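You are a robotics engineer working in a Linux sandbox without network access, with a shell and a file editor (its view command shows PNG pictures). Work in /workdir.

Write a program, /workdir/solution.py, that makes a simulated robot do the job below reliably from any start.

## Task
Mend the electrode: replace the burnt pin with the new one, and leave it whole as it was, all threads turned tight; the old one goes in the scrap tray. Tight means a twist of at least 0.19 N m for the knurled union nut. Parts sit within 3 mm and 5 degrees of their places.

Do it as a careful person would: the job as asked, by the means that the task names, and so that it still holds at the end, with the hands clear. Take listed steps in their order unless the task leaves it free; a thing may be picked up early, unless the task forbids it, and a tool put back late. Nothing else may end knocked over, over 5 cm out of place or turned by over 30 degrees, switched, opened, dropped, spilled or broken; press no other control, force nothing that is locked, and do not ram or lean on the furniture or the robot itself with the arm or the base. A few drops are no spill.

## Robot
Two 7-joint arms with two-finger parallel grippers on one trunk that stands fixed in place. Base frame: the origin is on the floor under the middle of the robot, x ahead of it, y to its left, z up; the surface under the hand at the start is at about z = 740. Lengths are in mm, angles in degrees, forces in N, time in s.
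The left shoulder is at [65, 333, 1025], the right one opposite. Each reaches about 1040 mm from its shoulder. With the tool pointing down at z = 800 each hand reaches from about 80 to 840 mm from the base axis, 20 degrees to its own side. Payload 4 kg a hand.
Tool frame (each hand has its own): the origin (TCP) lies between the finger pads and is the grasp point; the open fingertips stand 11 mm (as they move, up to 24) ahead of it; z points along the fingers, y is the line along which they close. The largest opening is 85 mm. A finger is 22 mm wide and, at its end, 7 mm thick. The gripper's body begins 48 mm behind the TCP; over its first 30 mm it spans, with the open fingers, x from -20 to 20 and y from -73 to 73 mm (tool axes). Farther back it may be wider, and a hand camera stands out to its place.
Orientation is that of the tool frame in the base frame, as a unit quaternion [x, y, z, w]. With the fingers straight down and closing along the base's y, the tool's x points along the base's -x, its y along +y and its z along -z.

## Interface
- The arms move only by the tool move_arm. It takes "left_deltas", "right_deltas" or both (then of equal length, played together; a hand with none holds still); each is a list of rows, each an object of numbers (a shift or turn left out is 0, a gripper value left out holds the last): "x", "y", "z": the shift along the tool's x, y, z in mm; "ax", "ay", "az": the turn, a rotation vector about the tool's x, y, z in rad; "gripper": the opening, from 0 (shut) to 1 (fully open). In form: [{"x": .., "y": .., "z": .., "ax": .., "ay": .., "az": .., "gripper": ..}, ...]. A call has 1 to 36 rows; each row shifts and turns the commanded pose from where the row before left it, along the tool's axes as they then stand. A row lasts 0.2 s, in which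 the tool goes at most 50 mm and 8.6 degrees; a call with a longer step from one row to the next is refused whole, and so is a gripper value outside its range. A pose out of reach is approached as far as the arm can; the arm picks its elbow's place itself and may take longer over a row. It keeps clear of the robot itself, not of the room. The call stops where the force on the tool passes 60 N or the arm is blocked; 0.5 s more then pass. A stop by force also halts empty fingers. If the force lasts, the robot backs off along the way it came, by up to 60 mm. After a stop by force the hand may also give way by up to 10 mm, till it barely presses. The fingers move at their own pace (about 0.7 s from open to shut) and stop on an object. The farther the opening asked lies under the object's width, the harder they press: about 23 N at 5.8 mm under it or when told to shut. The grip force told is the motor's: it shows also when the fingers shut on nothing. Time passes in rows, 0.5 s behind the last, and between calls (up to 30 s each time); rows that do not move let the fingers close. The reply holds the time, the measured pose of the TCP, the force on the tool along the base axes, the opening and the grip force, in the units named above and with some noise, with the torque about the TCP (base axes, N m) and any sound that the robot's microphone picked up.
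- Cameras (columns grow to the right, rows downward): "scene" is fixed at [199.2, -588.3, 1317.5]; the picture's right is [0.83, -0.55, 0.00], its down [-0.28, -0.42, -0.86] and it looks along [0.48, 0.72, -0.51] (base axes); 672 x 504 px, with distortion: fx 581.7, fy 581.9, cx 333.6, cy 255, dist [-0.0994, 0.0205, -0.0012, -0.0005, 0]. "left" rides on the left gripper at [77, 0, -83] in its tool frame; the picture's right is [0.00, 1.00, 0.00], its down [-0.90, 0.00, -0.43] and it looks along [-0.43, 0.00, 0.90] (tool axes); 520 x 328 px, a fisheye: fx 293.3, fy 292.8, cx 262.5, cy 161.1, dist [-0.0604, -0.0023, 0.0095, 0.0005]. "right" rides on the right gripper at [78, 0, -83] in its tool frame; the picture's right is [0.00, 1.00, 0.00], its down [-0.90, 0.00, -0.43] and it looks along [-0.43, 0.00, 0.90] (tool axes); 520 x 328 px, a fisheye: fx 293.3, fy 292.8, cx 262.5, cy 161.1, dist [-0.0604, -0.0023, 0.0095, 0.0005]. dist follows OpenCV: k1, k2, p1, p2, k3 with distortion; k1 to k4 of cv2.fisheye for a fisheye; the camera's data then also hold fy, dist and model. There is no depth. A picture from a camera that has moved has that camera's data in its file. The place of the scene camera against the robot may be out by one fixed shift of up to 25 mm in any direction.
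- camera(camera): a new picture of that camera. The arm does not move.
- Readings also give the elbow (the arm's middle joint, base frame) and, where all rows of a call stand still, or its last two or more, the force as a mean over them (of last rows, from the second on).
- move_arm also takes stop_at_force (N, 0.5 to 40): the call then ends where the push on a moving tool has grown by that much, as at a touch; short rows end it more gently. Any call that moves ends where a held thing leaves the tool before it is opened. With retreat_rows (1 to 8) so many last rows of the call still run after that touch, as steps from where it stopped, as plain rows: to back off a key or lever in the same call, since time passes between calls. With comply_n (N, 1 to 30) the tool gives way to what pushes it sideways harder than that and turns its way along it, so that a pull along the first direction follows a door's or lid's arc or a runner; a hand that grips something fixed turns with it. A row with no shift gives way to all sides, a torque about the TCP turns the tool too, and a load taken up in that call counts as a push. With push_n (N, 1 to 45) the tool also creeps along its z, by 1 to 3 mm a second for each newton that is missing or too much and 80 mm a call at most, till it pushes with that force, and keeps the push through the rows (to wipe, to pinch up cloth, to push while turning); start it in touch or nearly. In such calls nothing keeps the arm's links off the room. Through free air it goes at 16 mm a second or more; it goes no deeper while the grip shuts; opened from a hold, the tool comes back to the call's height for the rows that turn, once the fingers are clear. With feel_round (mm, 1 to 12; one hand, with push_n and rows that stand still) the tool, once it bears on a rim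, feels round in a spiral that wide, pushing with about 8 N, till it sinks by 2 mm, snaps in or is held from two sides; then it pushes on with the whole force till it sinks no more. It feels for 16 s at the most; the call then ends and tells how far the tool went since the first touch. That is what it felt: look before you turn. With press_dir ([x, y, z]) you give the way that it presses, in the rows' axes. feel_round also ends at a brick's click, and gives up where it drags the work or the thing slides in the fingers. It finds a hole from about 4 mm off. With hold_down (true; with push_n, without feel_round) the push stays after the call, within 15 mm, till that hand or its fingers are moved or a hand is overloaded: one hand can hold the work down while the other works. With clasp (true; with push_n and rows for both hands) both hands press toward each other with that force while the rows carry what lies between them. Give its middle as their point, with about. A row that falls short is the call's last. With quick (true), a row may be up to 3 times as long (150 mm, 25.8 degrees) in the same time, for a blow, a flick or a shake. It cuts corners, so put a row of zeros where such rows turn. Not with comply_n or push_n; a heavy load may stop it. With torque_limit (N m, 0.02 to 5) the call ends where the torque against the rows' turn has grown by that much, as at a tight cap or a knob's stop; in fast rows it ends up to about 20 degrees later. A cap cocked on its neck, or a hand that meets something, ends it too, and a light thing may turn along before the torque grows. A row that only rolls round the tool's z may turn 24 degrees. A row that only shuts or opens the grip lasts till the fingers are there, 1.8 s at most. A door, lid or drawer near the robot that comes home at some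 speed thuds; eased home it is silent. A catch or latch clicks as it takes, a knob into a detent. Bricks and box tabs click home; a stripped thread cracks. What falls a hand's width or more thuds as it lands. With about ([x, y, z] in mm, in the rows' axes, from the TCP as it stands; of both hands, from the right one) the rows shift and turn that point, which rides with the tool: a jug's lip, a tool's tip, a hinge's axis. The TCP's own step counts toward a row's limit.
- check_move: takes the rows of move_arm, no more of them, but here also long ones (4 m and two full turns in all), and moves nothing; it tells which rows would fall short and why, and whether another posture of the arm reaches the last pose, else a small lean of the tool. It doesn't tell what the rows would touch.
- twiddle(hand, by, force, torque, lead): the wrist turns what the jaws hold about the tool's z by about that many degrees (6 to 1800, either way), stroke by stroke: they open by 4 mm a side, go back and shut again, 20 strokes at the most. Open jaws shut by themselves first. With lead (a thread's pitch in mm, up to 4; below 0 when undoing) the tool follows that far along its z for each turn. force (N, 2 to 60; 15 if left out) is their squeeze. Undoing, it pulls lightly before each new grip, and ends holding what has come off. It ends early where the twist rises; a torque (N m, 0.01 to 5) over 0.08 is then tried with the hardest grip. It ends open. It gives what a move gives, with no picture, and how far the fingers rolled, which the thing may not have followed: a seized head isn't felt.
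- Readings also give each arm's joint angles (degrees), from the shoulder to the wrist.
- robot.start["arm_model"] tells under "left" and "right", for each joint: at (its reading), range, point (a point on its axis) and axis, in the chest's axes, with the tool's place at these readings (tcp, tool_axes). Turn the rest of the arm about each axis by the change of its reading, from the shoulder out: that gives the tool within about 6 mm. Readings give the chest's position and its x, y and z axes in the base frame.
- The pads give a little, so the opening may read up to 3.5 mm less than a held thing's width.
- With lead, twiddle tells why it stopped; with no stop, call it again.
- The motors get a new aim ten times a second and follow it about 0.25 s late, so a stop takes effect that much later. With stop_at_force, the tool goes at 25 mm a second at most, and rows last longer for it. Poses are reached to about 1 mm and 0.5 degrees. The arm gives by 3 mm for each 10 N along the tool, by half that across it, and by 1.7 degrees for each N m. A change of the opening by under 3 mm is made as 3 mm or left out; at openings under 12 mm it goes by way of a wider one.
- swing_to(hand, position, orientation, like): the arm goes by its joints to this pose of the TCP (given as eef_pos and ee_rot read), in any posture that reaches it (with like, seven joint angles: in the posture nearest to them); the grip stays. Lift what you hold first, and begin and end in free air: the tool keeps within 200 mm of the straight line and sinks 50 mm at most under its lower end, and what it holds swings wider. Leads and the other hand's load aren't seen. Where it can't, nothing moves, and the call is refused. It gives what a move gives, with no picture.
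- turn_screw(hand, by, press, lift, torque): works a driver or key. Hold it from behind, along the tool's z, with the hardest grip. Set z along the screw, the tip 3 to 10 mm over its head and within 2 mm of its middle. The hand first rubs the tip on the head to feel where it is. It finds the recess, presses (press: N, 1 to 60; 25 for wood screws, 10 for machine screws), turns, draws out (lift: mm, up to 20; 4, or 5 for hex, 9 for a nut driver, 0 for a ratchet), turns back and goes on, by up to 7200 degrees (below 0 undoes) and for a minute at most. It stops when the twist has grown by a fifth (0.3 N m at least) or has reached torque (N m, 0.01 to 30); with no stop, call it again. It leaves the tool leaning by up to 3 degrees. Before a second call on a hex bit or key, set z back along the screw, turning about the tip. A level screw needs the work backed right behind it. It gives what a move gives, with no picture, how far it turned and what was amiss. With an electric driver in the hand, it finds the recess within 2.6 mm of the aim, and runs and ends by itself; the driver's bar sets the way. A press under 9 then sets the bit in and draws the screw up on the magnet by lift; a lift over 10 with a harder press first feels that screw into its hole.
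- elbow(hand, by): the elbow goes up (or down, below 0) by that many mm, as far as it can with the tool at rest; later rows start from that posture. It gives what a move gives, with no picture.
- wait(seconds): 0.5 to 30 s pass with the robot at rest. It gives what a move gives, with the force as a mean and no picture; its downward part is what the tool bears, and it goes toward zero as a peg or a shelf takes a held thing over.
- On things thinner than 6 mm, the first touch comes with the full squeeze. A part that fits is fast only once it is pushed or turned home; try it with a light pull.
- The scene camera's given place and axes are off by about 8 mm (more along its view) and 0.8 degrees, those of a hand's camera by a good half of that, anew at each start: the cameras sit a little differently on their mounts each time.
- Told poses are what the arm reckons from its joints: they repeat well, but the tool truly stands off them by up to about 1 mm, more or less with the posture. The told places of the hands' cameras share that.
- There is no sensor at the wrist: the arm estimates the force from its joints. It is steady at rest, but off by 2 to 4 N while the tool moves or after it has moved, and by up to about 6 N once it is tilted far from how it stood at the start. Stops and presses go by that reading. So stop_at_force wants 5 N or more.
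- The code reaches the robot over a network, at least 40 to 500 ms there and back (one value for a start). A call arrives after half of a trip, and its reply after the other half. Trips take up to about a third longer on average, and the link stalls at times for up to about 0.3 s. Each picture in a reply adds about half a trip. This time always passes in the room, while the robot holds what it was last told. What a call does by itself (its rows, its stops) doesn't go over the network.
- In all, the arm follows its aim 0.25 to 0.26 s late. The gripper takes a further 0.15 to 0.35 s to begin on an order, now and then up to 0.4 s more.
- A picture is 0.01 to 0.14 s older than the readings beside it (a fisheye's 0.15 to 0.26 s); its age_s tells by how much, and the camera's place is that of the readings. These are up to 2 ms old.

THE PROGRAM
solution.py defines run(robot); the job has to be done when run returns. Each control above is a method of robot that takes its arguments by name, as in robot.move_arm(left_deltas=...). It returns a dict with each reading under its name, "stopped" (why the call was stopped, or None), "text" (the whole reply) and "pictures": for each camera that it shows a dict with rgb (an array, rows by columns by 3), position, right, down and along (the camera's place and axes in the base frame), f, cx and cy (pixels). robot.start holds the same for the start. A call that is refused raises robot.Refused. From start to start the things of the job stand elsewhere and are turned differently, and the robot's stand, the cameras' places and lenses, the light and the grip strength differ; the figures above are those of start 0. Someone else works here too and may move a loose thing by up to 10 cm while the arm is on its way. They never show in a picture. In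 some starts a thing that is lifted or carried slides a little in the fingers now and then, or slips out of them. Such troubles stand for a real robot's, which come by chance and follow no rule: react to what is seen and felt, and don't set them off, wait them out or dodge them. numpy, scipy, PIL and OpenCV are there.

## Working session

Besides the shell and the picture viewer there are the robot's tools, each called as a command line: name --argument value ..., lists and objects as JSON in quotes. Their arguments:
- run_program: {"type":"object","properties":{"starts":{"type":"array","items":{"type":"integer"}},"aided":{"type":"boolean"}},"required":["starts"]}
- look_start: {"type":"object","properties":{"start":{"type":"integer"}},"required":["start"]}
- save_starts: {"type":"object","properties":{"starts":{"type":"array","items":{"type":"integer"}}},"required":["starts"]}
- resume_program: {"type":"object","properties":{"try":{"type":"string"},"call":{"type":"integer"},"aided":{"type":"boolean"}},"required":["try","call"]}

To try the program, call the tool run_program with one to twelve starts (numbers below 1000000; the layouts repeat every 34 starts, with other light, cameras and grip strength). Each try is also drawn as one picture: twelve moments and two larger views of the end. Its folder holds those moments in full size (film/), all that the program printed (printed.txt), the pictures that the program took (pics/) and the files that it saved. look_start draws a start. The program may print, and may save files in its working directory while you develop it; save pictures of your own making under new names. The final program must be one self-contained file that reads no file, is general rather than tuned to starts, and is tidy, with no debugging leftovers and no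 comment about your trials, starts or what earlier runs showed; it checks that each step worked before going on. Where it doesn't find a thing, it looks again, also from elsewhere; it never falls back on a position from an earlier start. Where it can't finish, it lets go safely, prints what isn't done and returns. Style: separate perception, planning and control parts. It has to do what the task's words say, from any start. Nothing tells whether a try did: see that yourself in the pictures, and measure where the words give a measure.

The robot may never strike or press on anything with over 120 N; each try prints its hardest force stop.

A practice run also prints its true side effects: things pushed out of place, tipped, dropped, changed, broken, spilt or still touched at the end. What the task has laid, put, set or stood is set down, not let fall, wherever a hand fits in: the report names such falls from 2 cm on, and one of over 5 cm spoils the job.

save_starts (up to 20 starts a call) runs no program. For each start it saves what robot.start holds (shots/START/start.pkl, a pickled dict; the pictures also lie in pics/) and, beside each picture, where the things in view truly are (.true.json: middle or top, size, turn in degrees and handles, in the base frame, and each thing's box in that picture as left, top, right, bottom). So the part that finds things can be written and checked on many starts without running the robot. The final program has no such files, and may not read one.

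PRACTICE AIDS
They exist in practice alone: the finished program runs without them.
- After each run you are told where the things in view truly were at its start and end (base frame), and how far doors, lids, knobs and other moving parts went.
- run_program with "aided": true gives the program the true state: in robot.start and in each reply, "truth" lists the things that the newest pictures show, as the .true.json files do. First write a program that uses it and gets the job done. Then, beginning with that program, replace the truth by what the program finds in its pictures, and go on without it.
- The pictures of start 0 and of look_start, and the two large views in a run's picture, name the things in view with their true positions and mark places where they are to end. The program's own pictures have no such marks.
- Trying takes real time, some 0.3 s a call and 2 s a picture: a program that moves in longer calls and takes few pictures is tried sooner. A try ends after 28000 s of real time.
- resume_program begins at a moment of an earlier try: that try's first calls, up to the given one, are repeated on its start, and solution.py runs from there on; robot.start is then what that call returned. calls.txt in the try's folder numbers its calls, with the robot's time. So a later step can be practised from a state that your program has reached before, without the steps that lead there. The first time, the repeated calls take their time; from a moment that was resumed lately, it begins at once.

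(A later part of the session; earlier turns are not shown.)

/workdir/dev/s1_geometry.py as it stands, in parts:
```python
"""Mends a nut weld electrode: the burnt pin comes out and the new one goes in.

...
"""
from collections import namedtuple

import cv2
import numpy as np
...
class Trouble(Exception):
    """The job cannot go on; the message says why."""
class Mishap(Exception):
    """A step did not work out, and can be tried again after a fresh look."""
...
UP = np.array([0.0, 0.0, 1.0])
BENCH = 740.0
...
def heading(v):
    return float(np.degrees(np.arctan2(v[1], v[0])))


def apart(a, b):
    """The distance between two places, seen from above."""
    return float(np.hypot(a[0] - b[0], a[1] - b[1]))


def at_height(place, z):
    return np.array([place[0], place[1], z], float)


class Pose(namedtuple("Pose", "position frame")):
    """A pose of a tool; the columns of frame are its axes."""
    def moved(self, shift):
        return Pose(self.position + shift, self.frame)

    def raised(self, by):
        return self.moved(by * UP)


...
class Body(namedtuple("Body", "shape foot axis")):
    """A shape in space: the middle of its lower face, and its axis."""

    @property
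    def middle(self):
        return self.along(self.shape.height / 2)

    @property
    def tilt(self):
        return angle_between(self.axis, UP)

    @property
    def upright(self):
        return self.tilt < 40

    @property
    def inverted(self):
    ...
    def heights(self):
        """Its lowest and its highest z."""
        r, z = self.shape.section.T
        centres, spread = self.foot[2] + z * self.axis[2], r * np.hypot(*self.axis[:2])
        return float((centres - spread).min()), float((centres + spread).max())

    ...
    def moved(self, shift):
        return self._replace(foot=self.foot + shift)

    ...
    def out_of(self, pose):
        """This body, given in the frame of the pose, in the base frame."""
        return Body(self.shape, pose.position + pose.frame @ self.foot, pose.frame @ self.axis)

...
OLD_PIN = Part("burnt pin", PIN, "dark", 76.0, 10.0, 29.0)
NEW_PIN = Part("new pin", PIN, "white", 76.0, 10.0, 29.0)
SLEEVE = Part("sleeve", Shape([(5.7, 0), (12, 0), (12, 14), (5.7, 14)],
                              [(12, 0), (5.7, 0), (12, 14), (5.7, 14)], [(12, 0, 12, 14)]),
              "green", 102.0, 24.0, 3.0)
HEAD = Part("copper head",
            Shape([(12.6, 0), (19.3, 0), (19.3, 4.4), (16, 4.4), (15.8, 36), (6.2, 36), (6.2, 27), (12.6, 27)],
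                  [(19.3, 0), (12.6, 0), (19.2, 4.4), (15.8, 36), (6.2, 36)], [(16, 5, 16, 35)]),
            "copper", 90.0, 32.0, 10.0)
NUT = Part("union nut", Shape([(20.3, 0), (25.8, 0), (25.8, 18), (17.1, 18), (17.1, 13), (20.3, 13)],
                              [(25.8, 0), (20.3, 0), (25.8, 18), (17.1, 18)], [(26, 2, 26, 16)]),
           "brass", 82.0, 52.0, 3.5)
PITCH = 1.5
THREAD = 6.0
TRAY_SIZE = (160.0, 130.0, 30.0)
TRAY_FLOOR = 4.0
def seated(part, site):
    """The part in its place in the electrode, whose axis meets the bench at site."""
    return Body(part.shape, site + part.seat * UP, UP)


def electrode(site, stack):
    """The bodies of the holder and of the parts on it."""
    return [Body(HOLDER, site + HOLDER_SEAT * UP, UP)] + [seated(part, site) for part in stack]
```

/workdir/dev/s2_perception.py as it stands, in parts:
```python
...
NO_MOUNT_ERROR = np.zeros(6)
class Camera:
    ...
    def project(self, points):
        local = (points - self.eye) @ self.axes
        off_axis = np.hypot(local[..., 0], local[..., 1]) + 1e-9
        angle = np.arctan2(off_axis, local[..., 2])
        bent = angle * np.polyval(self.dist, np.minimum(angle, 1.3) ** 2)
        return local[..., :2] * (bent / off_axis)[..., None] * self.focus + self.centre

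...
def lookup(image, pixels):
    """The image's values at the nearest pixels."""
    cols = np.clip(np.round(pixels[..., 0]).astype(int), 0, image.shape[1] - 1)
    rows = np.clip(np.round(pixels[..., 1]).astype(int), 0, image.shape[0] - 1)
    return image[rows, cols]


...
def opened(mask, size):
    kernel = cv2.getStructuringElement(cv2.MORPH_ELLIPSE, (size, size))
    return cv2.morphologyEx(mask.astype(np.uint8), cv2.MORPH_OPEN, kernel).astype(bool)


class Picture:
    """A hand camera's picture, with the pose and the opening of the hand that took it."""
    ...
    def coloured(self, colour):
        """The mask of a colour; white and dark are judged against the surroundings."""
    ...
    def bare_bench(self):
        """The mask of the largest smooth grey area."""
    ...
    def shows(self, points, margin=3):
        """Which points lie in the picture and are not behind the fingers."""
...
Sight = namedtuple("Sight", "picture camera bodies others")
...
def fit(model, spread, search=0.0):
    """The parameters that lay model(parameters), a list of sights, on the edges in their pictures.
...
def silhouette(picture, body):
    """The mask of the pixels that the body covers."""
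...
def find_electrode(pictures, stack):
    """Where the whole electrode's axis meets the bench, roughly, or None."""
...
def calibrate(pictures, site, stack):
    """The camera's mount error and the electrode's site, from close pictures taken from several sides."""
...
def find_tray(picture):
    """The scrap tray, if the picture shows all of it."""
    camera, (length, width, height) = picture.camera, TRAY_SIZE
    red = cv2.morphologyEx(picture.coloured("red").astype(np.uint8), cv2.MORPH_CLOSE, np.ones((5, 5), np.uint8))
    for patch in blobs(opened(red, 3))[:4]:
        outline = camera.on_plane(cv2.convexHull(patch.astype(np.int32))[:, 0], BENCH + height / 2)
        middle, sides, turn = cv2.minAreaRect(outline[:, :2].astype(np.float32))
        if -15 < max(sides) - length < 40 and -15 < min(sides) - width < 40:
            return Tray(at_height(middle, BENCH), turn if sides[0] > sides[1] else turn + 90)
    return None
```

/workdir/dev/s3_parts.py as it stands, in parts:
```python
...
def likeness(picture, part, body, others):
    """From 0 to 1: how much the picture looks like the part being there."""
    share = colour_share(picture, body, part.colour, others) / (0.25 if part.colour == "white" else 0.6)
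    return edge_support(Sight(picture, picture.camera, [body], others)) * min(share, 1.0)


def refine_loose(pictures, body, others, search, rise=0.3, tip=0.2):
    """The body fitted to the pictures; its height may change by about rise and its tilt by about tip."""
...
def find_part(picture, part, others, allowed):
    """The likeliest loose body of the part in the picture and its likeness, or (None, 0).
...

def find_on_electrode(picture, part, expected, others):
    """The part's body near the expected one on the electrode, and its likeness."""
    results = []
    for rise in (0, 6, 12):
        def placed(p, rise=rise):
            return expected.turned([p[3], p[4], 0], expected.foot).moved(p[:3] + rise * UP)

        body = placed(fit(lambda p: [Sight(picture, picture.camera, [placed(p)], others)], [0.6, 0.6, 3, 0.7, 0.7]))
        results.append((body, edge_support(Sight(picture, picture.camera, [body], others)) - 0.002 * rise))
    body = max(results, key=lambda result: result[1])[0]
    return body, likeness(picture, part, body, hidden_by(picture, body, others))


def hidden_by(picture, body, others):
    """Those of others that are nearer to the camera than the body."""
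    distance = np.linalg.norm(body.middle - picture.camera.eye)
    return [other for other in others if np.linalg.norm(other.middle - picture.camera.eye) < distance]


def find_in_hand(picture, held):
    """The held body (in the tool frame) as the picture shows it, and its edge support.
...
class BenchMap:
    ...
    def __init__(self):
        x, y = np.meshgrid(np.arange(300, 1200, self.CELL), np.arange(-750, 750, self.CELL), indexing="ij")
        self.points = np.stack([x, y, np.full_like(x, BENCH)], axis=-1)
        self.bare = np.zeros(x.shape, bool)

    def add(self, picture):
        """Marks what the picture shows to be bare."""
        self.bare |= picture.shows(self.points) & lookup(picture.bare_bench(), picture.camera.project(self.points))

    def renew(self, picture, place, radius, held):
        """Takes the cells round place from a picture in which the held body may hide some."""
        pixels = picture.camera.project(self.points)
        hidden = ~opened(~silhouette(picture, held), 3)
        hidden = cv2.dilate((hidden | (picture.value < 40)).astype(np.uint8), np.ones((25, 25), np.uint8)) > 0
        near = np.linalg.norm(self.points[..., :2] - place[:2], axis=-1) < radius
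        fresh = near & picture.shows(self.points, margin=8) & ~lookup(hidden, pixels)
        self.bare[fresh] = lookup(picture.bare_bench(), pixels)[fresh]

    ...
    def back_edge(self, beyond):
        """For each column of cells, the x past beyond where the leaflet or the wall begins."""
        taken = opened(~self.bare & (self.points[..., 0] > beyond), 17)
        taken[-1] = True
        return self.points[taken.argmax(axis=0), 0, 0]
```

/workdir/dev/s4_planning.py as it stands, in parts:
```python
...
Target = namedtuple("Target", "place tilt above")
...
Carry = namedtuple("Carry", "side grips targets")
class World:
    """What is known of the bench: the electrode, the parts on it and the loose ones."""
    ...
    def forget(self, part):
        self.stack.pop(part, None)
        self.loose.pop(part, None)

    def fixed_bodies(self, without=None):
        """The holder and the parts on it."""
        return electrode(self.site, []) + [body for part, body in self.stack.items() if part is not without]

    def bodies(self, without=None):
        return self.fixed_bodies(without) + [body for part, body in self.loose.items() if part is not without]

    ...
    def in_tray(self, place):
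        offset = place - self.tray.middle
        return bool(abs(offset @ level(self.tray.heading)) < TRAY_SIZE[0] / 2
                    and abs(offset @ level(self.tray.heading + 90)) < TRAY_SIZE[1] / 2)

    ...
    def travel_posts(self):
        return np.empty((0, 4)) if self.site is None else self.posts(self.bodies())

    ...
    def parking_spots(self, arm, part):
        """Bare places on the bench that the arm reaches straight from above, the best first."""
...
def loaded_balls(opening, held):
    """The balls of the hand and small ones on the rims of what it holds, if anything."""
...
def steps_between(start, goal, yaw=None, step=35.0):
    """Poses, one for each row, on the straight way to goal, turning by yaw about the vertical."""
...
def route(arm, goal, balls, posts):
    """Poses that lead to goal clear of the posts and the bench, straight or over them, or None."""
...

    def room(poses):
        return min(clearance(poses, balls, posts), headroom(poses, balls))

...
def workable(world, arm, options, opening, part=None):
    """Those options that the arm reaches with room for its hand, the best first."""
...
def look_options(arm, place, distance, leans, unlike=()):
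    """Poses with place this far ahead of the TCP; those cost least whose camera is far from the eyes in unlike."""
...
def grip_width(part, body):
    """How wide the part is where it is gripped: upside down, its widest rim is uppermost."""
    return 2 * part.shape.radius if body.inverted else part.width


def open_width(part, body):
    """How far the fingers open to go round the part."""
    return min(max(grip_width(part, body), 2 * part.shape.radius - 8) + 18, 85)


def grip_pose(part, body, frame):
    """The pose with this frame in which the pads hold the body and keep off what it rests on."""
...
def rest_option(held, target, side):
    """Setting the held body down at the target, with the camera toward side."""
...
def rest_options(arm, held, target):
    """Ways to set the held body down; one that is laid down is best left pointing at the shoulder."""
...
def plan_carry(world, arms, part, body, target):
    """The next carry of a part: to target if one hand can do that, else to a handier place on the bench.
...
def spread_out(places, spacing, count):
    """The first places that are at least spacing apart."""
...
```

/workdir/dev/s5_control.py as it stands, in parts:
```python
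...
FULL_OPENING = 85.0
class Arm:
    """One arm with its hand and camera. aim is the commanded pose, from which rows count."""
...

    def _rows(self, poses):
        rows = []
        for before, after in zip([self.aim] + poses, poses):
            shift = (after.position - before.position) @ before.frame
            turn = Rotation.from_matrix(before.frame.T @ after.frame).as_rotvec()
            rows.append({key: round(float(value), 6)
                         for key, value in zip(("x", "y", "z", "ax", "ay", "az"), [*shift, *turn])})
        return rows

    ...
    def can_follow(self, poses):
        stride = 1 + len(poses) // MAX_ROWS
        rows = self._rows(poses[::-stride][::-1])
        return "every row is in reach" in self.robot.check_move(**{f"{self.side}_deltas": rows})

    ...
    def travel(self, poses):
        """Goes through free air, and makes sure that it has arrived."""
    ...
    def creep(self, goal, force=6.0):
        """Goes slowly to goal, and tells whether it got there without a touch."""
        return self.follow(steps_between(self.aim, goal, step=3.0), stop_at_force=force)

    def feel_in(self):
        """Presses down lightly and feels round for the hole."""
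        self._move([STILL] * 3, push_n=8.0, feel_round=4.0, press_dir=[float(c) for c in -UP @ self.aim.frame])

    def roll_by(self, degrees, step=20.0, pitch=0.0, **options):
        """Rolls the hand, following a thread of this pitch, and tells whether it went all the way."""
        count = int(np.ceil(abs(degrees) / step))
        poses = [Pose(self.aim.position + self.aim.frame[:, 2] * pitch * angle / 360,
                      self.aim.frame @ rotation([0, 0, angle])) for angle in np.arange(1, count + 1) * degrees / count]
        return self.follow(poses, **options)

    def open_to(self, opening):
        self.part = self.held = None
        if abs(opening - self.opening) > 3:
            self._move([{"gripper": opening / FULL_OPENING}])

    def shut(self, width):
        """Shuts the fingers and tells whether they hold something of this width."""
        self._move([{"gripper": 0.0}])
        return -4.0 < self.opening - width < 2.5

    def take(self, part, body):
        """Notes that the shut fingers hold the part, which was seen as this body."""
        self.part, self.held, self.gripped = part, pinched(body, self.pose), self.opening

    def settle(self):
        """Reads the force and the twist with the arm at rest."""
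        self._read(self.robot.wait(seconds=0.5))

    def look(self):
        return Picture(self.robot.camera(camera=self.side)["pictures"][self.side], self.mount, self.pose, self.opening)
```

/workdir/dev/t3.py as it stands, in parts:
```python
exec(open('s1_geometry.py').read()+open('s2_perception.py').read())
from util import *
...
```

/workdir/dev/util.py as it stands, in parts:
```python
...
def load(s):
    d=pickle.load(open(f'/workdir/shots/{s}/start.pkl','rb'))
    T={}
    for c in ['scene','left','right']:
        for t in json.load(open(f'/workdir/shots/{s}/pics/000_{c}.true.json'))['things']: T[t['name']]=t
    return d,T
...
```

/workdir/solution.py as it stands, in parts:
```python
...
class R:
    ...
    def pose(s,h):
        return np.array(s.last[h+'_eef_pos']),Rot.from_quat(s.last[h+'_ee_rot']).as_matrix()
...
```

```bash
cd /workdir/dev; cat > s6_job.py <<'E'
# =============================================================================
# The job
# =============================================================================

ATTEMPTS = 8
LIKELY = 0.3
STROKE = 240.0
TIGHT = 0.19


class Job:
    def __init__(self, robot):
        self.robot = robot
        self.arms = [Arm(robot, "left"), Arm(robot, "right")]
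        self.world = World()
        self.last_place = {}
        self.tight = False

    # ---- Getting about

    def reach(self, arm, options, part=None):
        """Takes the arm to the hover pose of the best option that it can work, and returns that option."""
        balls, posts = loaded_balls(arm.opening, arm.held), self.world.travel_posts()
        for option in workable(self.world, arm.state, options, arm.opening, part)[:12]:
            poses = route(arm.state, option.hover, balls, posts)
            if poses and arm.can_follow(poses + [option.low]):
                arm.travel(poses)
                return option
        raise Mishap(f"the {arm.side} arm found no free way")

    def rest(self, arm):
        """Takes the arm up and out to its side."""
        if not arm.resting:
            self.reach(arm, look_options(arm.state, arm.shoulder + [310, 0.4 * arm.shoulder[1], 20], 0, (0,)))
            arm.resting = True

    def use(self, side):
        """The arm on this side, with the other one out of its way."""
        self.rest(next(arm for arm in self.arms if arm.side != side))
        return next(arm for arm in self.arms if arm.side == side)

    def view(self, place, distance, leans=(0, -15, -30, -42), unlike=(), arms=None):
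        """A picture of the place from the first arm that can take one."""
        for arm in arms or self.arms:
            options = look_options(arm.state, place, distance, leans, unlike)
            if workable(self.world, arm.state, options, arm.opening):
                self.reach(self.use(arm.side), options)
                return arm.look()
        raise Mishap("no hand can look there")

    def tour(self, near):
        """Pictures of the bench from high up, beginning near a place."""
        places = [np.array([x, y, BENCH]) for x in (480, 720) for y in (-450, -150, 150, 450)]
        for leans in ((-25, -35), (0, -15, -35)):
            for place in [at_height(near, BENCH)] + sorted(places, key=lambda place: apart(place, near)):
                try:
                    yield self.view(place, 300, leans)
                except Mishap:
                    continue

    # ---- Finding things

    def survey(self):
        """Maps the bench, finds the electrode, the tray and the new pin, and trues both cameras."""
        world, whole = self.world, [OLD_PIN, SLEEVE, HEAD, NUT]
        pictures = [Picture(self.robot.start["pictures"][arm.side], arm.mount, arm.pose, arm.opening)
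                    for arm in self.arms]
        for arm in self.arms:
            self.reach(arm, look_options(arm.state, np.array([740, 0.65 * arm.shoulder[1], BENCH + 40]), 340, (-25,)))
            pictures.append(arm.look())
        more = self.tour(np.array([600.0, 0.0, BENCH]))

        def first(find, name):
            for picture in chain(pictures[::-1], more):
                if picture not in pictures:
                    pictures.append(picture)
                found = find(picture)
                if found is not None:
                    return found
            raise Trouble(f"the {name} is nowhere to be seen")

        site = first(lambda picture: find_electrode([picture], whole), "electrode")
        world.tray = first(find_tray, "scrap tray")
        for picture in pictures:
            world.map.add(picture)
        world.back_edge = world.map.back_edge(site[0] + 70)
        world.site, world.stack = site, {part: seated(part, site) for part in whole}
        self.arms.sort(key=lambda arm: apart(arm.shoulder, site))
        for arm in self.arms[::-1]:
            self.true_camera(arm, whole)
        self.last_place = {part: world.site for part in whole}
        sightings = [find_part(picture, NEW_PIN, world.bodies(), world.on_bench) for picture in pictures]
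        body, merit = max(sightings, key=lambda sighting: sighting[1])
        self.last_place[NEW_PIN] = body.middle if merit > LIKELY else world.site + [-60, 150, 0]
        self.locate(NEW_PIN)

    def true_camera(self, arm, whole):
        """Finds how the arm's camera sits on its mount, and exactly where the electrode is."""
        world, pictures = self.world, []
        for distance in (150, 90, 130, 80, 110, 160):
            eyes = [picture.camera.eye for picture in pictures]
            pictures.append(self.view(world.site + 105 * UP, distance, unlike=eyes, arms=[arm]))
            if len(pictures) >= 4:
                mount, site, support = calibrate(pictures, world.site, whole)
                if support > LIKELY:
                    arm.mount, world.site = mount, site
                    world.stack = {part: seated(part, site) for part in whole}
                    return
        raise Trouble(f"the {arm.side} camera's pictures of the electrode do not agree")

    def locate(self, part):
        """Looks for the part where it was last, then all over, and returns its body."""
        near = self.last_place[part]
        body = self.spot_on_electrode(part) if apart(near, self.world.site) < 60 else None
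        body = body or self.spot_on_bench(part, near)
        if body is None:
            for picture in self.tour(near):
                guess, merit = find_part(picture, part, self.world.bodies(part), self.world.on_bench)
                body = self.spot_on_bench(part, guess.middle) if merit > LIKELY else None
                if body:
                    break
        body = body or self.spot_on_electrode(part)
        if body is None:
            raise Trouble(f"the {part.name} is nowhere to be seen")
        self.last_place[part] = body.middle
        return body

    def spot_on_electrode(self, part):
        world = self.world
        picture = self.view(seated(part, world.site).middle, 100, arms=self.arms[:1])
        body, merit = find_on_electrode(picture, part, seated(part, world.site), world.fixed_bodies(part))
        if merit < LIKELY:
            return None
        world.forget(part)
        world.stack[part] = body
        return body

    def spot_on_bench(self, part, near):
        """The part's body from two close pictures that agree on it, or None."""
        world = self.world
        others = world.bodies(part)
        first = self.view(at_height(near, BENCH + 20), 150)
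        body, merit = find_part(first, part, others, world.on_bench)
        if merit < LIKELY:
            return None
        second = self.view(body.middle, 120, unlike=[first.camera.eye])
        body, merit = confirm_loose([first, second], part, body, others)
        if merit < LIKELY:
            return None
        world.forget(part)
        world.loose[part] = body
        return body

    def spot_tray(self):
        for picture in self.tour(self.world.tray.middle):
            tray = find_tray(picture)
            if tray:
                self.world.tray = tray
                return
        raise Trouble("the scrap tray is nowhere to be seen")

    # ---- Handling parts

    def pick(self, arm, part, body, grips):
        """Grips the part and lifts it clear."""
        world = self.world
        arm.open_to(open_width(part, body))
        option = self.reach(arm, grips, part)
        if part in world.loose:
            picture, others = arm.look(), world.bodies(part)
            body = refine_loose([picture], body, others, search=4)
            if likeness(picture, part, body, hidden_by(picture, body, others)) < LIKELY:
                raise Mishap(f"the {part.name} is no longer where it was")
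        low = grip_pose(part, body, option.low.frame)
        hover = low.raised(option.hover.position[2] - low.position[2])
        arm.travel(steps_between(arm.aim, hover))
        if not (arm.creep(low) and arm.shut(grip_width(part, body))):
            arm.open_to(open_width(part, body))
            arm.travel(steps_between(arm.aim, hover))
            raise Mishap(f"the fingers missed the {part.name}")
        screwed_on = part is NUT and part in world.stack
        world.forget(part)
        if screwed_on:
            self.undo_nut(arm, body, hover)
        else:
            arm.take(part, body)
            if not arm.creep(hover, force=12):
                raise Mishap(f"the {part.name} does not come away")

    def put(self, arm, part, targets):
        """Sets the held part down at the first of the targets that takes it, else on a bare spot."""
        spots = spread_out(self.world.parking_spots(arm.state, part), 45.0, 6)
        for target in targets + [Target(spot, targets[0].tilt, BENCH + 20) for spot in spots]:
            try:
                option = self.reach(arm, rest_options(arm.state, arm.held, target), part)
            except Mishap:
                if arm.held is None:
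                    raise
                continue
            on_electrode = apart(target.place, self.world.site) < 5
            if (self.insert if on_electrode else self.set_down)(arm, part, target, option):
                body = arm.held.out_of(arm.pose)
                if on_electrode and part is NUT:
                    self.do_up_nut(arm)
                arm.open_to(open_width(part, body))
                self.last_place[part] = body.middle
                arm.travel(steps_between(arm.aim, arm.aim.raised(max(body.heights[1] + 38 - arm.aim.position[2], 30))))
                (self.world.stack if on_electrode else self.world.loose)[part] = body
                return
        raise Trouble(f"there is no place to set the {part.name} down")

    def set_down(self, arm, part, target, option):
        """Lowers the held part onto the bench or into the tray, if the place is still free."""
        picture = arm.look()
        arm.held = find_in_hand(picture, arm.held)[0]
        colour = "red" if self.world.in_tray(target.place) else None
        if not spot_is_free(picture, target.place, part.shape.radius + 18, colour, arm.held.out_of(arm.pose)):
            return False
        option = rest_option(arm.held, target, heading(np.cross(option.low.frame[:, 1], -UP)))
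        arm.travel(steps_between(arm.aim, option.hover))
        arm.creep(option.low.raised(-1.5))
        if arm.pose.position[2] - option.low.position[2] < 6:
            return True
        arm.travel(steps_between(arm.aim, option.hover))
        return False

    def insert(self, arm, part, target, option):
        """Lowers the held part onto the electrode, feeling for its way where it catches."""
        side = heading(np.cross(option.low.frame[:, 1], -UP))
        for _ in range(3):
            picture = arm.look()
            arm.held = find_in_hand(picture, arm.held)[0]
            shift = electrode_shift(picture, self.world.fixed_bodies(), arm.held.out_of(arm.pose))
            option = rest_option(arm.held, target._replace(place=target.place + shift), side)
            arm.travel(steps_between(arm.aim, option.hover))
            arm.creep(option.low.raised(-1.5))
            if arm.pose.position[2] - option.low.position[2] > 2.5:
                arm.feel_in()
                arm.creep(arm.aim.raised(option.low.position[2] - 1.5 - arm.aim.position[2]))
            if arm.pose.position[2] - option.low.position[2] < 2.5:
                return True
            arm.creep(arm.aim.raised(option.hover.position[2] - arm.aim.position[2]), force=15)
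        return False

    # ---- The nut

    def regrip_nut(self, arm, sense):
        """Lets go of the nut, winds the hand back for a stroke in this sense, and grips again."""
        arm.open_to(NUT.width + 14)
        arm.roll_by(-sense * STROKE / 2 - arm.wound, step=24)
        if not arm.shut(NUT.width):
            raise Mishap("the fingers missed the nut")

    def undo_nut(self, arm, body, hover):
        """Unscrews the gripped nut, stroke by stroke, till a light pull lifts it off."""
        self.tight = False
        free = seated(NUT, self.world.site).moved(THREAD * UP)
        left = (free.foot[2] - body.foot[2]) / PITCH * 360 + 200
        while left > -4 * 360:
            stroke = STROKE / 2 + arm.wound
            arm.roll_by(-stroke, pitch=PITCH if left > 200 else 0)
            left -= stroke
            if left < 0:
                low = arm.aim
                arm.take(NUT, free)
                if arm.creep(low.raised(hover.position[2] - low.position[2])):
                    return
                arm.creep(low, force=15)
            self.regrip_nut(arm, -1)
        raise Trouble("the nut does not come off")

    def do_up_nut(self, arm):
        """Screws the held nut down till it seats, and twists it tight."""
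        arm.settle()
        unloaded, turned = arm.twist, 0.0
        while turned < (THREAD / PITCH + 3) * 360:
            stroke = STROKE / 2 - arm.wound
            pitch = PITCH if turned < THREAD / PITCH * 360 else 0
            if not arm.roll_by(stroke, step=10, pitch=pitch, torque_limit=TIGHT) and self.wring(arm, unloaded):
                self.tight = True
                return
            turned += stroke
            self.regrip_nut(arm, 1)

    def wring(self, arm, unloaded):
        """Twists on in small steps, lets go under load, and tells whether the twist was enough."""
        for _ in range(12):
            arm.roll_by(1.5)
            arm.settle()
            if arm.twist - unloaded > 1.7 * TIGHT:
                break
        loaded = arm.twist
        arm.open_to(NUT.width + 14)
        arm.settle()
        return loaded - arm.twist > 1.35 * TIGHT

    # ---- The steps

    def bring(self, part, aim, done):
        """Carries the part to the target that aim() gives, till a look shows that done(body) holds."""
        for _ in range(ATTEMPTS):
            arm = self.arms[0]
            try:
                body = self.locate(part)
                if done(body):
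                    return
                target = aim()
                carry = plan_carry(self.world, [arm.state for arm in self.arms], part, body, target)
                arm = self.use(carry.side)
                self.pick(arm, part, body, carry.grips)
                self.put(arm, part, carry.targets)
            except Mishap as mishap:
                print(f"Trying again: {mishap}.")
                self.recover(arm, part)
        raise Trouble(f"the {part.name} could not be brought to its place")

    def recover(self, arm, part):
        """Frees the hand after a mishap, and notes where to look for the part."""
        if part not in self.world.stack and part not in self.world.loose:
            self.last_place[part] = arm.pose.position
        if arm.opening < 5 or arm.held is not None:
            arm.open_to(min(part.width + 18, FULL_OPENING))
        arm.creep(arm.aim.raised(max(self.world.top() + 50 - arm.aim.position[2], 0)), force=15)

    def put_aside(self, part):
        self.bring(part, lambda: None, lambda body: part in self.world.loose)

    def scrap(self, part):
        def aim():
            self.spot_tray()
            return Target(self.world.tray.middle + TRAY_FLOOR * UP, 0, BENCH + TRAY_SIZE[2])

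        def done(body):
            return part in self.world.loose and self.world.in_tray(body.middle)

        self.bring(part, aim, done)

    def mount(self, part):
        seat = seated(part, self.world.site)

        def aim():
            top = max(body.heights[1] for body in self.world.fixed_bodies(part))
            return Target(seat.foot + (THREAD if part is NUT else 0) * UP, 0, top)

        def done(body):
            return (part in self.world.stack and np.linalg.norm(body.foot - seat.foot) < 2.5 and body.tilt < 4
                    and (part is not NUT or self.tight))

        self.bring(part, aim, done)

    def steps(self):
        return [("find the parts", self.survey),
                ("take off the union nut", lambda: self.put_aside(NUT)),
                ("take off the copper head", lambda: self.put_aside(HEAD)),
                ("take off the sleeve", lambda: self.put_aside(SLEEVE)),
                ("put the burnt pin in the scrap tray", lambda: self.scrap(OLD_PIN)),
                ("set the new pin in the holder", lambda: self.mount(NEW_PIN)),
                ("put the sleeve back", lambda: self.mount(SLEEVE)),
                ("put the copper head back", lambda: self.mount(HEAD)),
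                ("do the union nut up tight", lambda: self.mount(NUT))]

    def withdraw(self):
        for arm in self.arms:
            self.rest(arm)


def run(robot):
    job = Job(robot)
    to_do = job.steps()
    try:
        while to_do:
            to_do[0][1]()
            del to_do[0]
    except (Trouble, Mishap, robot.Refused) as trouble:
        print(f"Stopped, because {trouble}. Not done: {'; '.join(name for name, _ in to_do)}.")
    job.withdraw()
E
python3 - <<'E'
s=open('s1_geometry.py').read()
s=s.replace("from collections import namedtuple\n","from collections import namedtuple\nfrom itertools import chain\n")
open('s1_geometry.py','w').write(s)
s=open('s5_control.py').read()
s=s.replace('''    def _rows(self''','''    @property
    def wound(self):
        """How far the hand is rolled about its z from the middle of the last joint's range."""
        return -self.roll * self.roll_sense

    def _rows(self''')
open('s5_control.py','w').write(s)
s=open('s3_parts.py').read()
s=s.replace('''def find_on_electrode(''','''def confirm_loose(pictures, part, body, others):
    """The body fitted to pictures from different sides, and its least likeness in them.

    It rests on the bench unless the pictures clearly show it higher."""
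    results = []
    for rise in (0, 8):
        eye = pictures[0].camera.eye
        guess = body.moved((eye - body.middle) * rise / (eye[2] - body.middle[2]))
        found = refine_loose(pictures, guess, others, search=0, rise=4)
        if found.heights[0] < BENCH + 2.5:
            found = refine_loose(pictures, found.moved((BENCH - found.heights[0]) * UP), others, search=0, rise=0.05)
        merit = min(likeness(picture, part, found, hidden_by(picture, found, others)) for picture in pictures)
        results.append((found, merit))
    return max(results, key=lambda result: result[1])


def electrode_shift(picture, bodies, held):
    """How far the electrode's bodies stand from their known place in this picture, past the held body."""
    def model(p):
        return [Sight(picture, picture.camera, [body.moved([p[0], p[1], 0]) for body in bodies], [held])]

    return np.append(fit(model, [0.6, 0.6]), 0.0)


def spot_is_free(picture, place, radius, colour, held):
    """Whether the picture shows nothing but bare bench, or a floor of this colour, round the place."""
    steps = np.arange(-radius, radius + 1, 3.0)
    points = place + np.array([(x, y, 0) for x in steps for y in steps if np.hypot(x, y) <= radius])
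    pixels = picture.camera.project(points)
    hidden = cv2.dilate(silhouette(picture, held).astype(np.uint8), np.ones((21, 21), np.uint8)) > 0
    seen = picture.shows(points) & ~lookup(hidden, pixels)
    floor = picture.bare_bench() if colour is None else picture.coloured(colour)
    return (seen & ~lookup(floor, pixels)).sum() < 0.15 * seen.sum() + 3


def find_on_electrode(''')
a=s.index('    def renew('); b=s.index('    def room(')
s=s[:a]+s[b:]
s=s.replace('''        self.bare = np.zeros(x.shape, bool)

    def add(self, picture):
        """Marks what the picture shows to be bare."""
        self.bare |= picture.shows(self.points) & lookup(picture.bare_bench(), picture.camera.project(self.points))
''','''        self.bare = np.zeros(x.shape, bool)
        self.low = np.zeros(x.shape, bool)

    def add(self, picture):
        """Marks what the picture shows to be bare, or to be the tray or the pad, which are low."""
        shown, pixels = picture.shows(self.points), picture.camera.project(self.points)
        self.bare |= shown & lookup(picture.bare_bench(), pixels)
        self.low |= shown & lookup(opened(picture.coloured("red") | picture.coloured("blue"), 9), pixels)
''')
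s=s.replace("taken = opened(~self.bare & (","taken = opened(~self.bare & ~self.low & (")
open('s3_parts.py','w').write(s)
E
cat > debug.py <<'E'


# ---- development tracing (not part of the final program)
import pickle as _pk, time as _tm, traceback as _tb
_LOG=[]; _S={'n':0,'t':0,'truth':[],'depth':0,'tag':'','pic':0}
_NAMES={'burnt pin':'burnt pin','new pin':'new pin','sleeve':'sleeve','copper head':'copper head','union nut':'nut'}
def _f(v):
    if isinstance(v,Body):
        return f"B(mid={np.round(v.middle,1).tolist()} tilt={v.tilt:.1f} hd={heading(v.axis):.0f})"
    if isinstance(v,Part): return v.name
    if isinstance(v,Arm): return v.side
    if isinstance(v,Picture): return 'pic'
    if isinstance(v,Option): return f"O(hover={np.round(v.hover.position).tolist()} low={np.round(v.low.position,1).tolist()} side={heading(np.cross(v.low.frame[:,1],-UP)):.0f} lean={-np.degrees(np.arcsin(v.low.frame[2,0])):.0f})"
    if isinstance(v,Carry): return f"Carry({v.side} {_f(v.grips[0])} -> {_f(v.targets[0])})"
    if isinstance(v,Pose): return f"P({np.round(v.position,1).tolist()})"
    if isinstance(v,np.ndarray): return str(np.round(v,2).tolist()) if v.size<8 else 'arr'
    if isinstance(v,float): return f"{v:.2f}"
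    if isinstance(v,tuple): return '('+', '.join(_f(x) for x in v)+')'
    if isinstance(v,list): return f'[{len(v)}]'
    if callable(v) or isinstance(v,(Job,World)): return '.'
    return str(v)
def _p(*a): print(f"{_S['n']:4d} {_S['t']:6.1f} "+' '*_S['depth']+' '.join(map(str,a)))
def _truth(part=None):
    return [(t['name'][-6:],t.get('centre',t.get('top')),t.get('tilt'),t.get('yaw')) for t in _S['truth'] if part is None or _NAMES[part.name] in t['name']]
def _wrap(f,name,enter=False,extra=None):
    def g(*a,**k):
        part=next((x for x in a if isinstance(x,Part)),None)
        if enter: _p('>',name,*[_f(x) for x in a if isinstance(x,(Part,Arm,Target))]); _S['depth']+=1; old=_S['tag']; _S['tag']=name+':'+(part.name if part else '')
        t=_tm.process_time()
        try: r=f(*a,**k)
        except Exception as e:
            if enter: _S['depth']-=1; _S['tag']=old
            _p('!',name,type(e).__name__,e); raise
        if enter: _S['depth']-=1; _S['tag']=old
        if not enter or r is not None: _p('=',name,_f(r),f'[{_tm.process_time()-t:.1f}s]' if not enter else '',extra(a) if extra else '',_truth(part) if part and _S['truth'] else '')
        return r
    return g
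for _n in 'survey true_camera locate spot_on_electrode spot_on_bench spot_tray pick put set_down insert undo_nut do_up_nut wring recover withdraw'.split():
    if hasattr(Job,_n): setattr(Job,_n,_wrap(getattr(Job,_n),_n,True))
def _arm(a): return f"p={np.round(a[0].pose.position,1).tolist()} F={np.round(a[0].force,1).tolist()} T={a[0].twist:.2f} w={a[0].opening} j7={a[0].roll}"
for _n in 'creep feel_in roll_by shut settle'.split(): setattr(Arm,_n,_wrap(getattr(Arm,_n),_n,extra=_arm))
Job.reach=_wrap(Job.reach,'reach',extra=lambda a:f"{a[1].side} j={_S[a[1].side]}")
for _n in 'find_electrode calibrate find_tray find_part confirm_loose find_on_electrode find_in_hand electrode_shift spot_is_free plan_carry'.split():
    if _n in globals(): globals()[_n]=_wrap(globals()[_n],_n)
_look=Arm.look
def _lk(self):
    p=_look(self); _S['pic']+=1
    _LOG.append(dict(n=_S['n'],tag=_S['tag'],side=self.side,data=p.data,pose=tuple(p.pose),opening=p.opening,mount=self.mount,truth=_S['truth'],
        held=None if self.held is None else (self.part.name,self.held.foot,self.held.axis),site=_S['job'].world.site,
        stack={q.name:(b.foot,b.axis) for q,b in _S['job'].world.stack.items()},loose={q.name:(b.foot,b.axis) for q,b in _S['job'].world.loose.items()}))
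    _p('pic',len(_LOG)-1,self.side,'' if self.held is None else 'held '+_f(self.held.out_of(self.pose))+' in hand '+_f(self.held)+str(_truth(self.part))); return p
Arm.look=_lk
_init=Job.__init__
def _ji(self,robot): _S['job']=self; _init(self,robot)
Job.__init__=_ji
class _Proxy:
    def __init__(s,r): s._r=r; s.start=r.start; s.Refused=r.Refused
    def __getattr__(s,name):
        def call(**k):
            rep=getattr(s._r,name)(**k); _S['n']+=1
            _S['t']=rep.get('time',_S['t'])
            if 'truth' in rep and name=='camera': _S['truth']=rep['truth']
            for h in('left','right'):
                if h+'_joint angles' in rep: _S[h]=[int(x) for x in rep[h+'_joint angles']]
            ex=[l[:220] for l in rep['text'].split('\n') if l and not l.startswith(('left_','right_','chest','time','left joints','right joints','every row'))]
            if ex and name!='camera': _p('  |',name,*ex)
            return rep
        return call
_run=run
def run(robot):
    try: _run(_Proxy(robot))
    except Exception: _tb.print_exc(file=__import__('sys').stdout)
    w=_S['job'].world
    _pk.dump(dict(pics=_LOG,bare=w.map.bare,low=w.map.low,back=w.back_edge,site=w.site),open('log.pkl','wb'))
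E
cat > build.sh <<'E'
#!/bin/bash
cd /workdir/dev
cat s1_geometry.py s2_perception.py s3_parts.py s4_planning.py s5_control.py s6_job.py > core.py
if [ "$1" = final ]; then cp core.py ../solution.py; else cat core.py debug.py $1 > ../solution.py; fi
python3 -c "exec(open('/workdir/solution.py').read())" && python3 -m pyflakes core.py 2>/dev/null; wc -l core.py
E
chmod +x build.sh; ./build.sh
cat > t5.py <<'E'
exec(open('core.py').read())
from util import *
import time
for s in range(34):
    d,T=load(s); P=[Picture(d['pictures'][h],NO_MOUNT_ERROR,Pose(np.array(d[h+'_eef_pos']),Rotation.from_quat(d[h+'_ee_rot']).as_matrix()),85) for h in('left','right')]
    site=at_height(T['copper head']['centre'],740); out=[]
    t=time.time()
    for p in P:
        b,m=find_part(p,NEW_PIN,electrode(site,[OLD_PIN,HEAD,NUT]),lambda q:300<q[0]<850)
        out.append(None if b is None else (np.round(b.middle-T['new pin']['centre']).tolist(),round(b.tilt),round(m,2)))
    print(s,out,round(time.time()-t,1))
E
python3 t5.py
```

```text
1521 core.py
0 [([-5.0, 3.0, -0.0], 0, np.float64(0.57)), ([-8.0, -7.0, -0.0], 0, np.float64(0.55))] 0.9
1 [([-6.0, -3.0, 0.0], 0, np.float64(0.53)), ([-1.0, 3.0, 0.0], 0, np.float64(0.5))] 0.4
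2 [([6.0, -1.0, -8.0], 0, np.float64(0.5)), ([11.0, 6.0, -8.0], 0, np.float64(0.51))] 0.5
3 [([2.0, -6.0, -0.0], 0, np.float64(0.55)), ([137.0, -418.0, -20.0], 90, np.float64(0.5))] 0.6
4 [([3.0, -3.0, -0.0], 0, np.float64(0.56)), ([-6.0, -11.0, 0.0], 0, np.float64(0.43))] 0.8
5 [([-66.0, -233.0, -20.0], 90, np.float64(0.37)), ([5.0, 0.0, 0.0], 0, np.float64(0.46))] 0.6
6 [([0.0, -5.0, 0.0], 0, np.float64(0.49)), ([-3.0, -1.0, -0.0], 0, np.float64(0.52))] 0.6
7 [([6.0, -1.0, -0.0], 0, np.float64(0.49)), ([14.0, 4.0, -0.0], 0, np.float64(0.53))] 0.6
8 [([1.0, -2.0, -0.0], 90, np.float64(0.6)), ([2.0, -12.0, -0.0], 90, np.float64(0.59))] 0.8
9 [([6.0, 5.0, -0.0], 0, np.float64(0.5)), ([-9.0, -5.0, 0.0], 0, np.float64(0.4))] 0.5
10 [([-1.0, 2.0, 0.0], 0, np.float64(0.55)), ([-6.0, 1.0, -0.0], 0, np.float64(0.58))] 0.5
11 [([-0.0, -2.0, -0.0], 0, np.float64(0.5)), ([-19.0, -8.0, -0.0], 0, np.float64(0.54))] 0.9
12 [([-4.0, -2.0, -0.0], 0, np.float64(0.51)), ([-9.0, -13.0, -0.0], 0, np.float64(0.51))] 0.5
13 [([1.0, -5.0, -0.0], 0, np.float64(0.55)), ([46.0, -147.0, -20.0], 90, np.float64(0.37))] 0.6
14 [([1.0, -2.0, 0.0], 0, np.float64(0.5)), ([-10.0, -3.0, -0.0], 0, np.float64(0.5))] 0.7
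15 [([-3.0, 1.0, -8.0], 0, np.float64(0.47)), ([11.0, 7.0, -8.0], 0, np.float64(0.39))] 0.7
16 [([-1.0, -5.0, -0.0], 0, np.float64(0.5)), ([-0.0, -6.0, 0.0], 0, np.float64(0.54))] 0.5
17 [([-10.0, -6.0, -0.0], 0, np.float64(0.5)), ([5.0, 29.0, -0.0], 0, np.float64(0.44))] 0.5
18 [([4.0, 1.0, -0.0], 0, np.float64(0.56)), ([-14.0, -18.0, -0.0], 0, np.float64(0.47))] 0.4
19 [([2.0, -2.0, -0.0], 0, np.float64(0.5)), ([5.0, -3.0, -0.0], 0, np.float64(0.53))] 0.6
20 [([6.0, -1.0, -0.0], 0, np.float64(0.56)), ([6.0, -9.0, -0.0], 0, np.float64(0.46))] 0.5
21 [([4.0, 4.0, 0.0], 0, np.float64(0.54)), ([0.0, 11.0, 0.0], 0, np.float64(0.47))] 0.4
22 [([-5.0, 3.0, -0.0], 0, np.float64(0.59)), ([2.0, -3.0, 0.0], 0, np.float64(0.49))] 0.6
23 [([-9.0, 3.0, -0.0], 0, np.float64(0.5)), ([4.0, -7.0, -0.0], 0, np.float64(0.5))] 0.6
24 [([-3.0, -4.0, -0.0], 0, np.float64(0.57)), ([-4.0, -0.0, -0.0], 0, np.float64(0.51))] 0.4
25 [([3.0, -5.0, -0.0], 0, np.float64(0.52)), ([-4.0, 8.0, 0.0], 0, np.float64(0.5))] 0.6
26 [([-15.0, 3.0, -0.0], 0, np.float64(0.52)), ([-187.0, -130.0, -20.0], 90, np.float64(0.24))] 0.3
27 [([-3.0, -1.0, -0.0], 0, np.float64(0.57)), ([-6.0, 10.0, -0.0], 0, np.float64(0.61))] 0.6
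28 [([-10.0, 1.0, -0.0], 0, np.float64(0.51)), ([4.0, -11.0, -0.0], 0, np.float64(0.52))] 0.4
29 [([-68.0, 91.0, -20.0], 90, np.float64(0.33)), ([8.0, 2.0, 0.0], 0, np.float64(0.51))] 0.4
30 [([-8.0, -4.0, -0.0], 0, np.float64(0.46)), ([6.0, 2.0, -0.0], 0, np.float64(0.5))] 0.5
31 [([-3.0, 0.0, -0.0], 0, np.float64(0.55)), ([3.0, 14.0, -0.0], 0, np.float64(0.51))] 0.6
32 [([2.0, -0.0, 0.0], 0, np.float64(0.54)), ([-4.0, -2.0, -0.0], 0, np.float64(0.53))] 0.7
33 [([24.0, -3.0, -20.0], 90, np.float64(0.54)), ([5.0, 7.0, -0.0], 0, np.float64(0.59))] 0.4
```

run_program --starts '[0]' --aided true

```text
start 0: the program ran to its end; ended at 829 s after 522 calls; force stops 0; side effects: none; picture: runs/009_start0/film.png
truly, at the start (base frame, mm): new pin middle [616.0, 214.0, 772.0], turned -110.0 degrees; copper head middle [640.0, 100.0, 848.0], turned -90.0 degrees; knurled union nut middle [640.0, 100.0, 831.0], turned -90.0 degrees; burnt pin middle [640.0, 100.0, 848.0], turned -90.0 degrees; tray top [651.0, -235.0, 744.0], turned -89.0 degrees; blue pad middle [620.0, 400.0, 744.0], turned -86.0 degrees
truly, at the end (base frame, mm): new pin middle [640.0, 100.0, 848.0], turned -120.0 degrees; copper head middle [640.0, 100.0, 848.0], turned -72.0 degrees; knurled union nut middle [640.0, 100.0, 831.0], turned 157.0 degrees; burnt pin middle [655.0, -235.0, 776.0], turned -99.0 degrees; tray top [651.0, -235.0, 744.0], turned -89.0 degrees; blue pad middle [620.0, 400.0, 744.0], turned -86.0 degrees
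 p=[639.0, 99.9, 848.0] F=[-0.6, -0.2, 0.8] T=0.44 w=49.9 j7=7.5 
 499  803.1    = settle None [0.0s] p=[639.0, 99.9, 848.0] F=[0.1, 0.0, 0.6] T=0.40 w=49.9 j7=7.6 
 500  804.2    = roll_by True [0.0s] p=[639.0, 99.9, 848.0] F=[-0.4, -0.5, 1.6] T=0.31 w=49.9 j7=8.9 
 501  805.3    = settle None [0.0s] p=[639.0, 99.9, 848.0] F=[0.3, -0.2, 0.9] T=0.27 w=49.9 j7=9.0 
 502  806.3    = roll_by True [0.0s] p=[639.0, 99.9, 848.0] F=[0.7, -0.1, 0.4] T=0.28 w=49.9 j7=10.1 
 503  807.4    = settle None [0.0s] p=[639.0, 99.9, 848.0] F=[0.1, -0.1, 0.7] T=0.26 w=49.9 j7=10.2 
 504  808.4    = roll_by True [0.0s] p=[639.0, 99.9, 847.9] F=[0.2, 0.2, 0.6] T=0.38 w=49.9 j7=11.8 
 505  809.6    = settle None [0.0s] p=[639.0, 99.9, 847.9] F=[-0.1, 0.1, 0.9] T=0.40 w=49.9 j7=11.8 
 506  810.6    = roll_by True [0.0s] p=[639.0, 99.9, 847.9] F=[-0.7, -0.2, 1.5] T=0.37 w=49.9 j7=12.9 
 507  811.7    = settle None [0.0s] p=[639.0, 99.9, 847.9] F=[-0.0, 0.2, 0.8] T=0.41 w=49.9 j7=12.9 
 508  812.7    = roll_by True [0.0s] p=[639.0, 99.9, 847.9] F=[0.0, -0.4, 0.8] T=0.51 w=50.4 j7=14.0 
 509  813.9    = settle None [0.0s] p=[639.0, 99.9, 847.9] F=[-0.2, -0.3, 0.9] T=0.53 w=50.4 j7=14.0 
 510  814.9    = roll_by True [0.0s] p=[639.1, 99.9, 847.9] F=[0.1, 0.3, 1.3] T=0.47 w=50.4 j7=15.1 
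 511  816.0    = settle None [0.0s] p=[639.1, 99.9, 847.9] F=[0.0, 0.2, 1.3] T=0.48 w=50.4 j7=15.1 
 512  817.0    = roll_by True [0.0s] p=[638.9, 99.9, 847.8] F=[0.1, 0.5, 1.1] T=0.61 w=50.9 j7=16.7 
 513  818.1    = settle None [0.0s] p=[638.9, 100.0, 847.8] F=[0.0, 0.5, 1.3] T=0.59 w=50.9 j7=16.7 
 515  820.5    = settle None [0.0s] p=[638.9, 100.0, 847.8] F=[0.5, 1.0, 0.6] T=0.13 w=66.5 j7=17.7 
 515  820.5   = wring True   
 517  823.0 > locate union nut
 517  823.0  > spot_on_electrode union nut
 519  824.6   = reach O(hover=[640.0, 100.0, 930.0] low=[640.2, 100.2, 930.2] side=-2 lean=-0) [0.1s] left j=[43, 57, 61, 54, -47, 89, 4] 
 520  824.6   pic 70 left 
 520  824.6   = find_on_electrode (B(mid=[640.1, 100.4, 830.3] tilt=0.2 hd=107), 0.58) [0.1s]  [('on nut', [640.0, 100.0, 831.0], 0, 157.0)]
 520  824.6  = spot_on_electrode B(mid=[640.1, 100.4, 830.3] tilt=0.2 hd=107)   [('on nut', [640.0, 100.0, 831.0], 0, 157.0)]
 520  824.6 = locate B(mid=[640.1, 100.4, 830.3] tilt=0.2 hd=107)   [('on nut', [640.0, 100.0, 831.0], 0, 157.0)]
 520  824.6 > withdraw
 522  828.8  = reach O(hover=[374.0, 466.0, 1045.0] low=[374.4, 466.2, 1044.9] side=23 lean=-0) [0.0s] left j=[45, 20, 91, 102, -20, 79, 27]
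```

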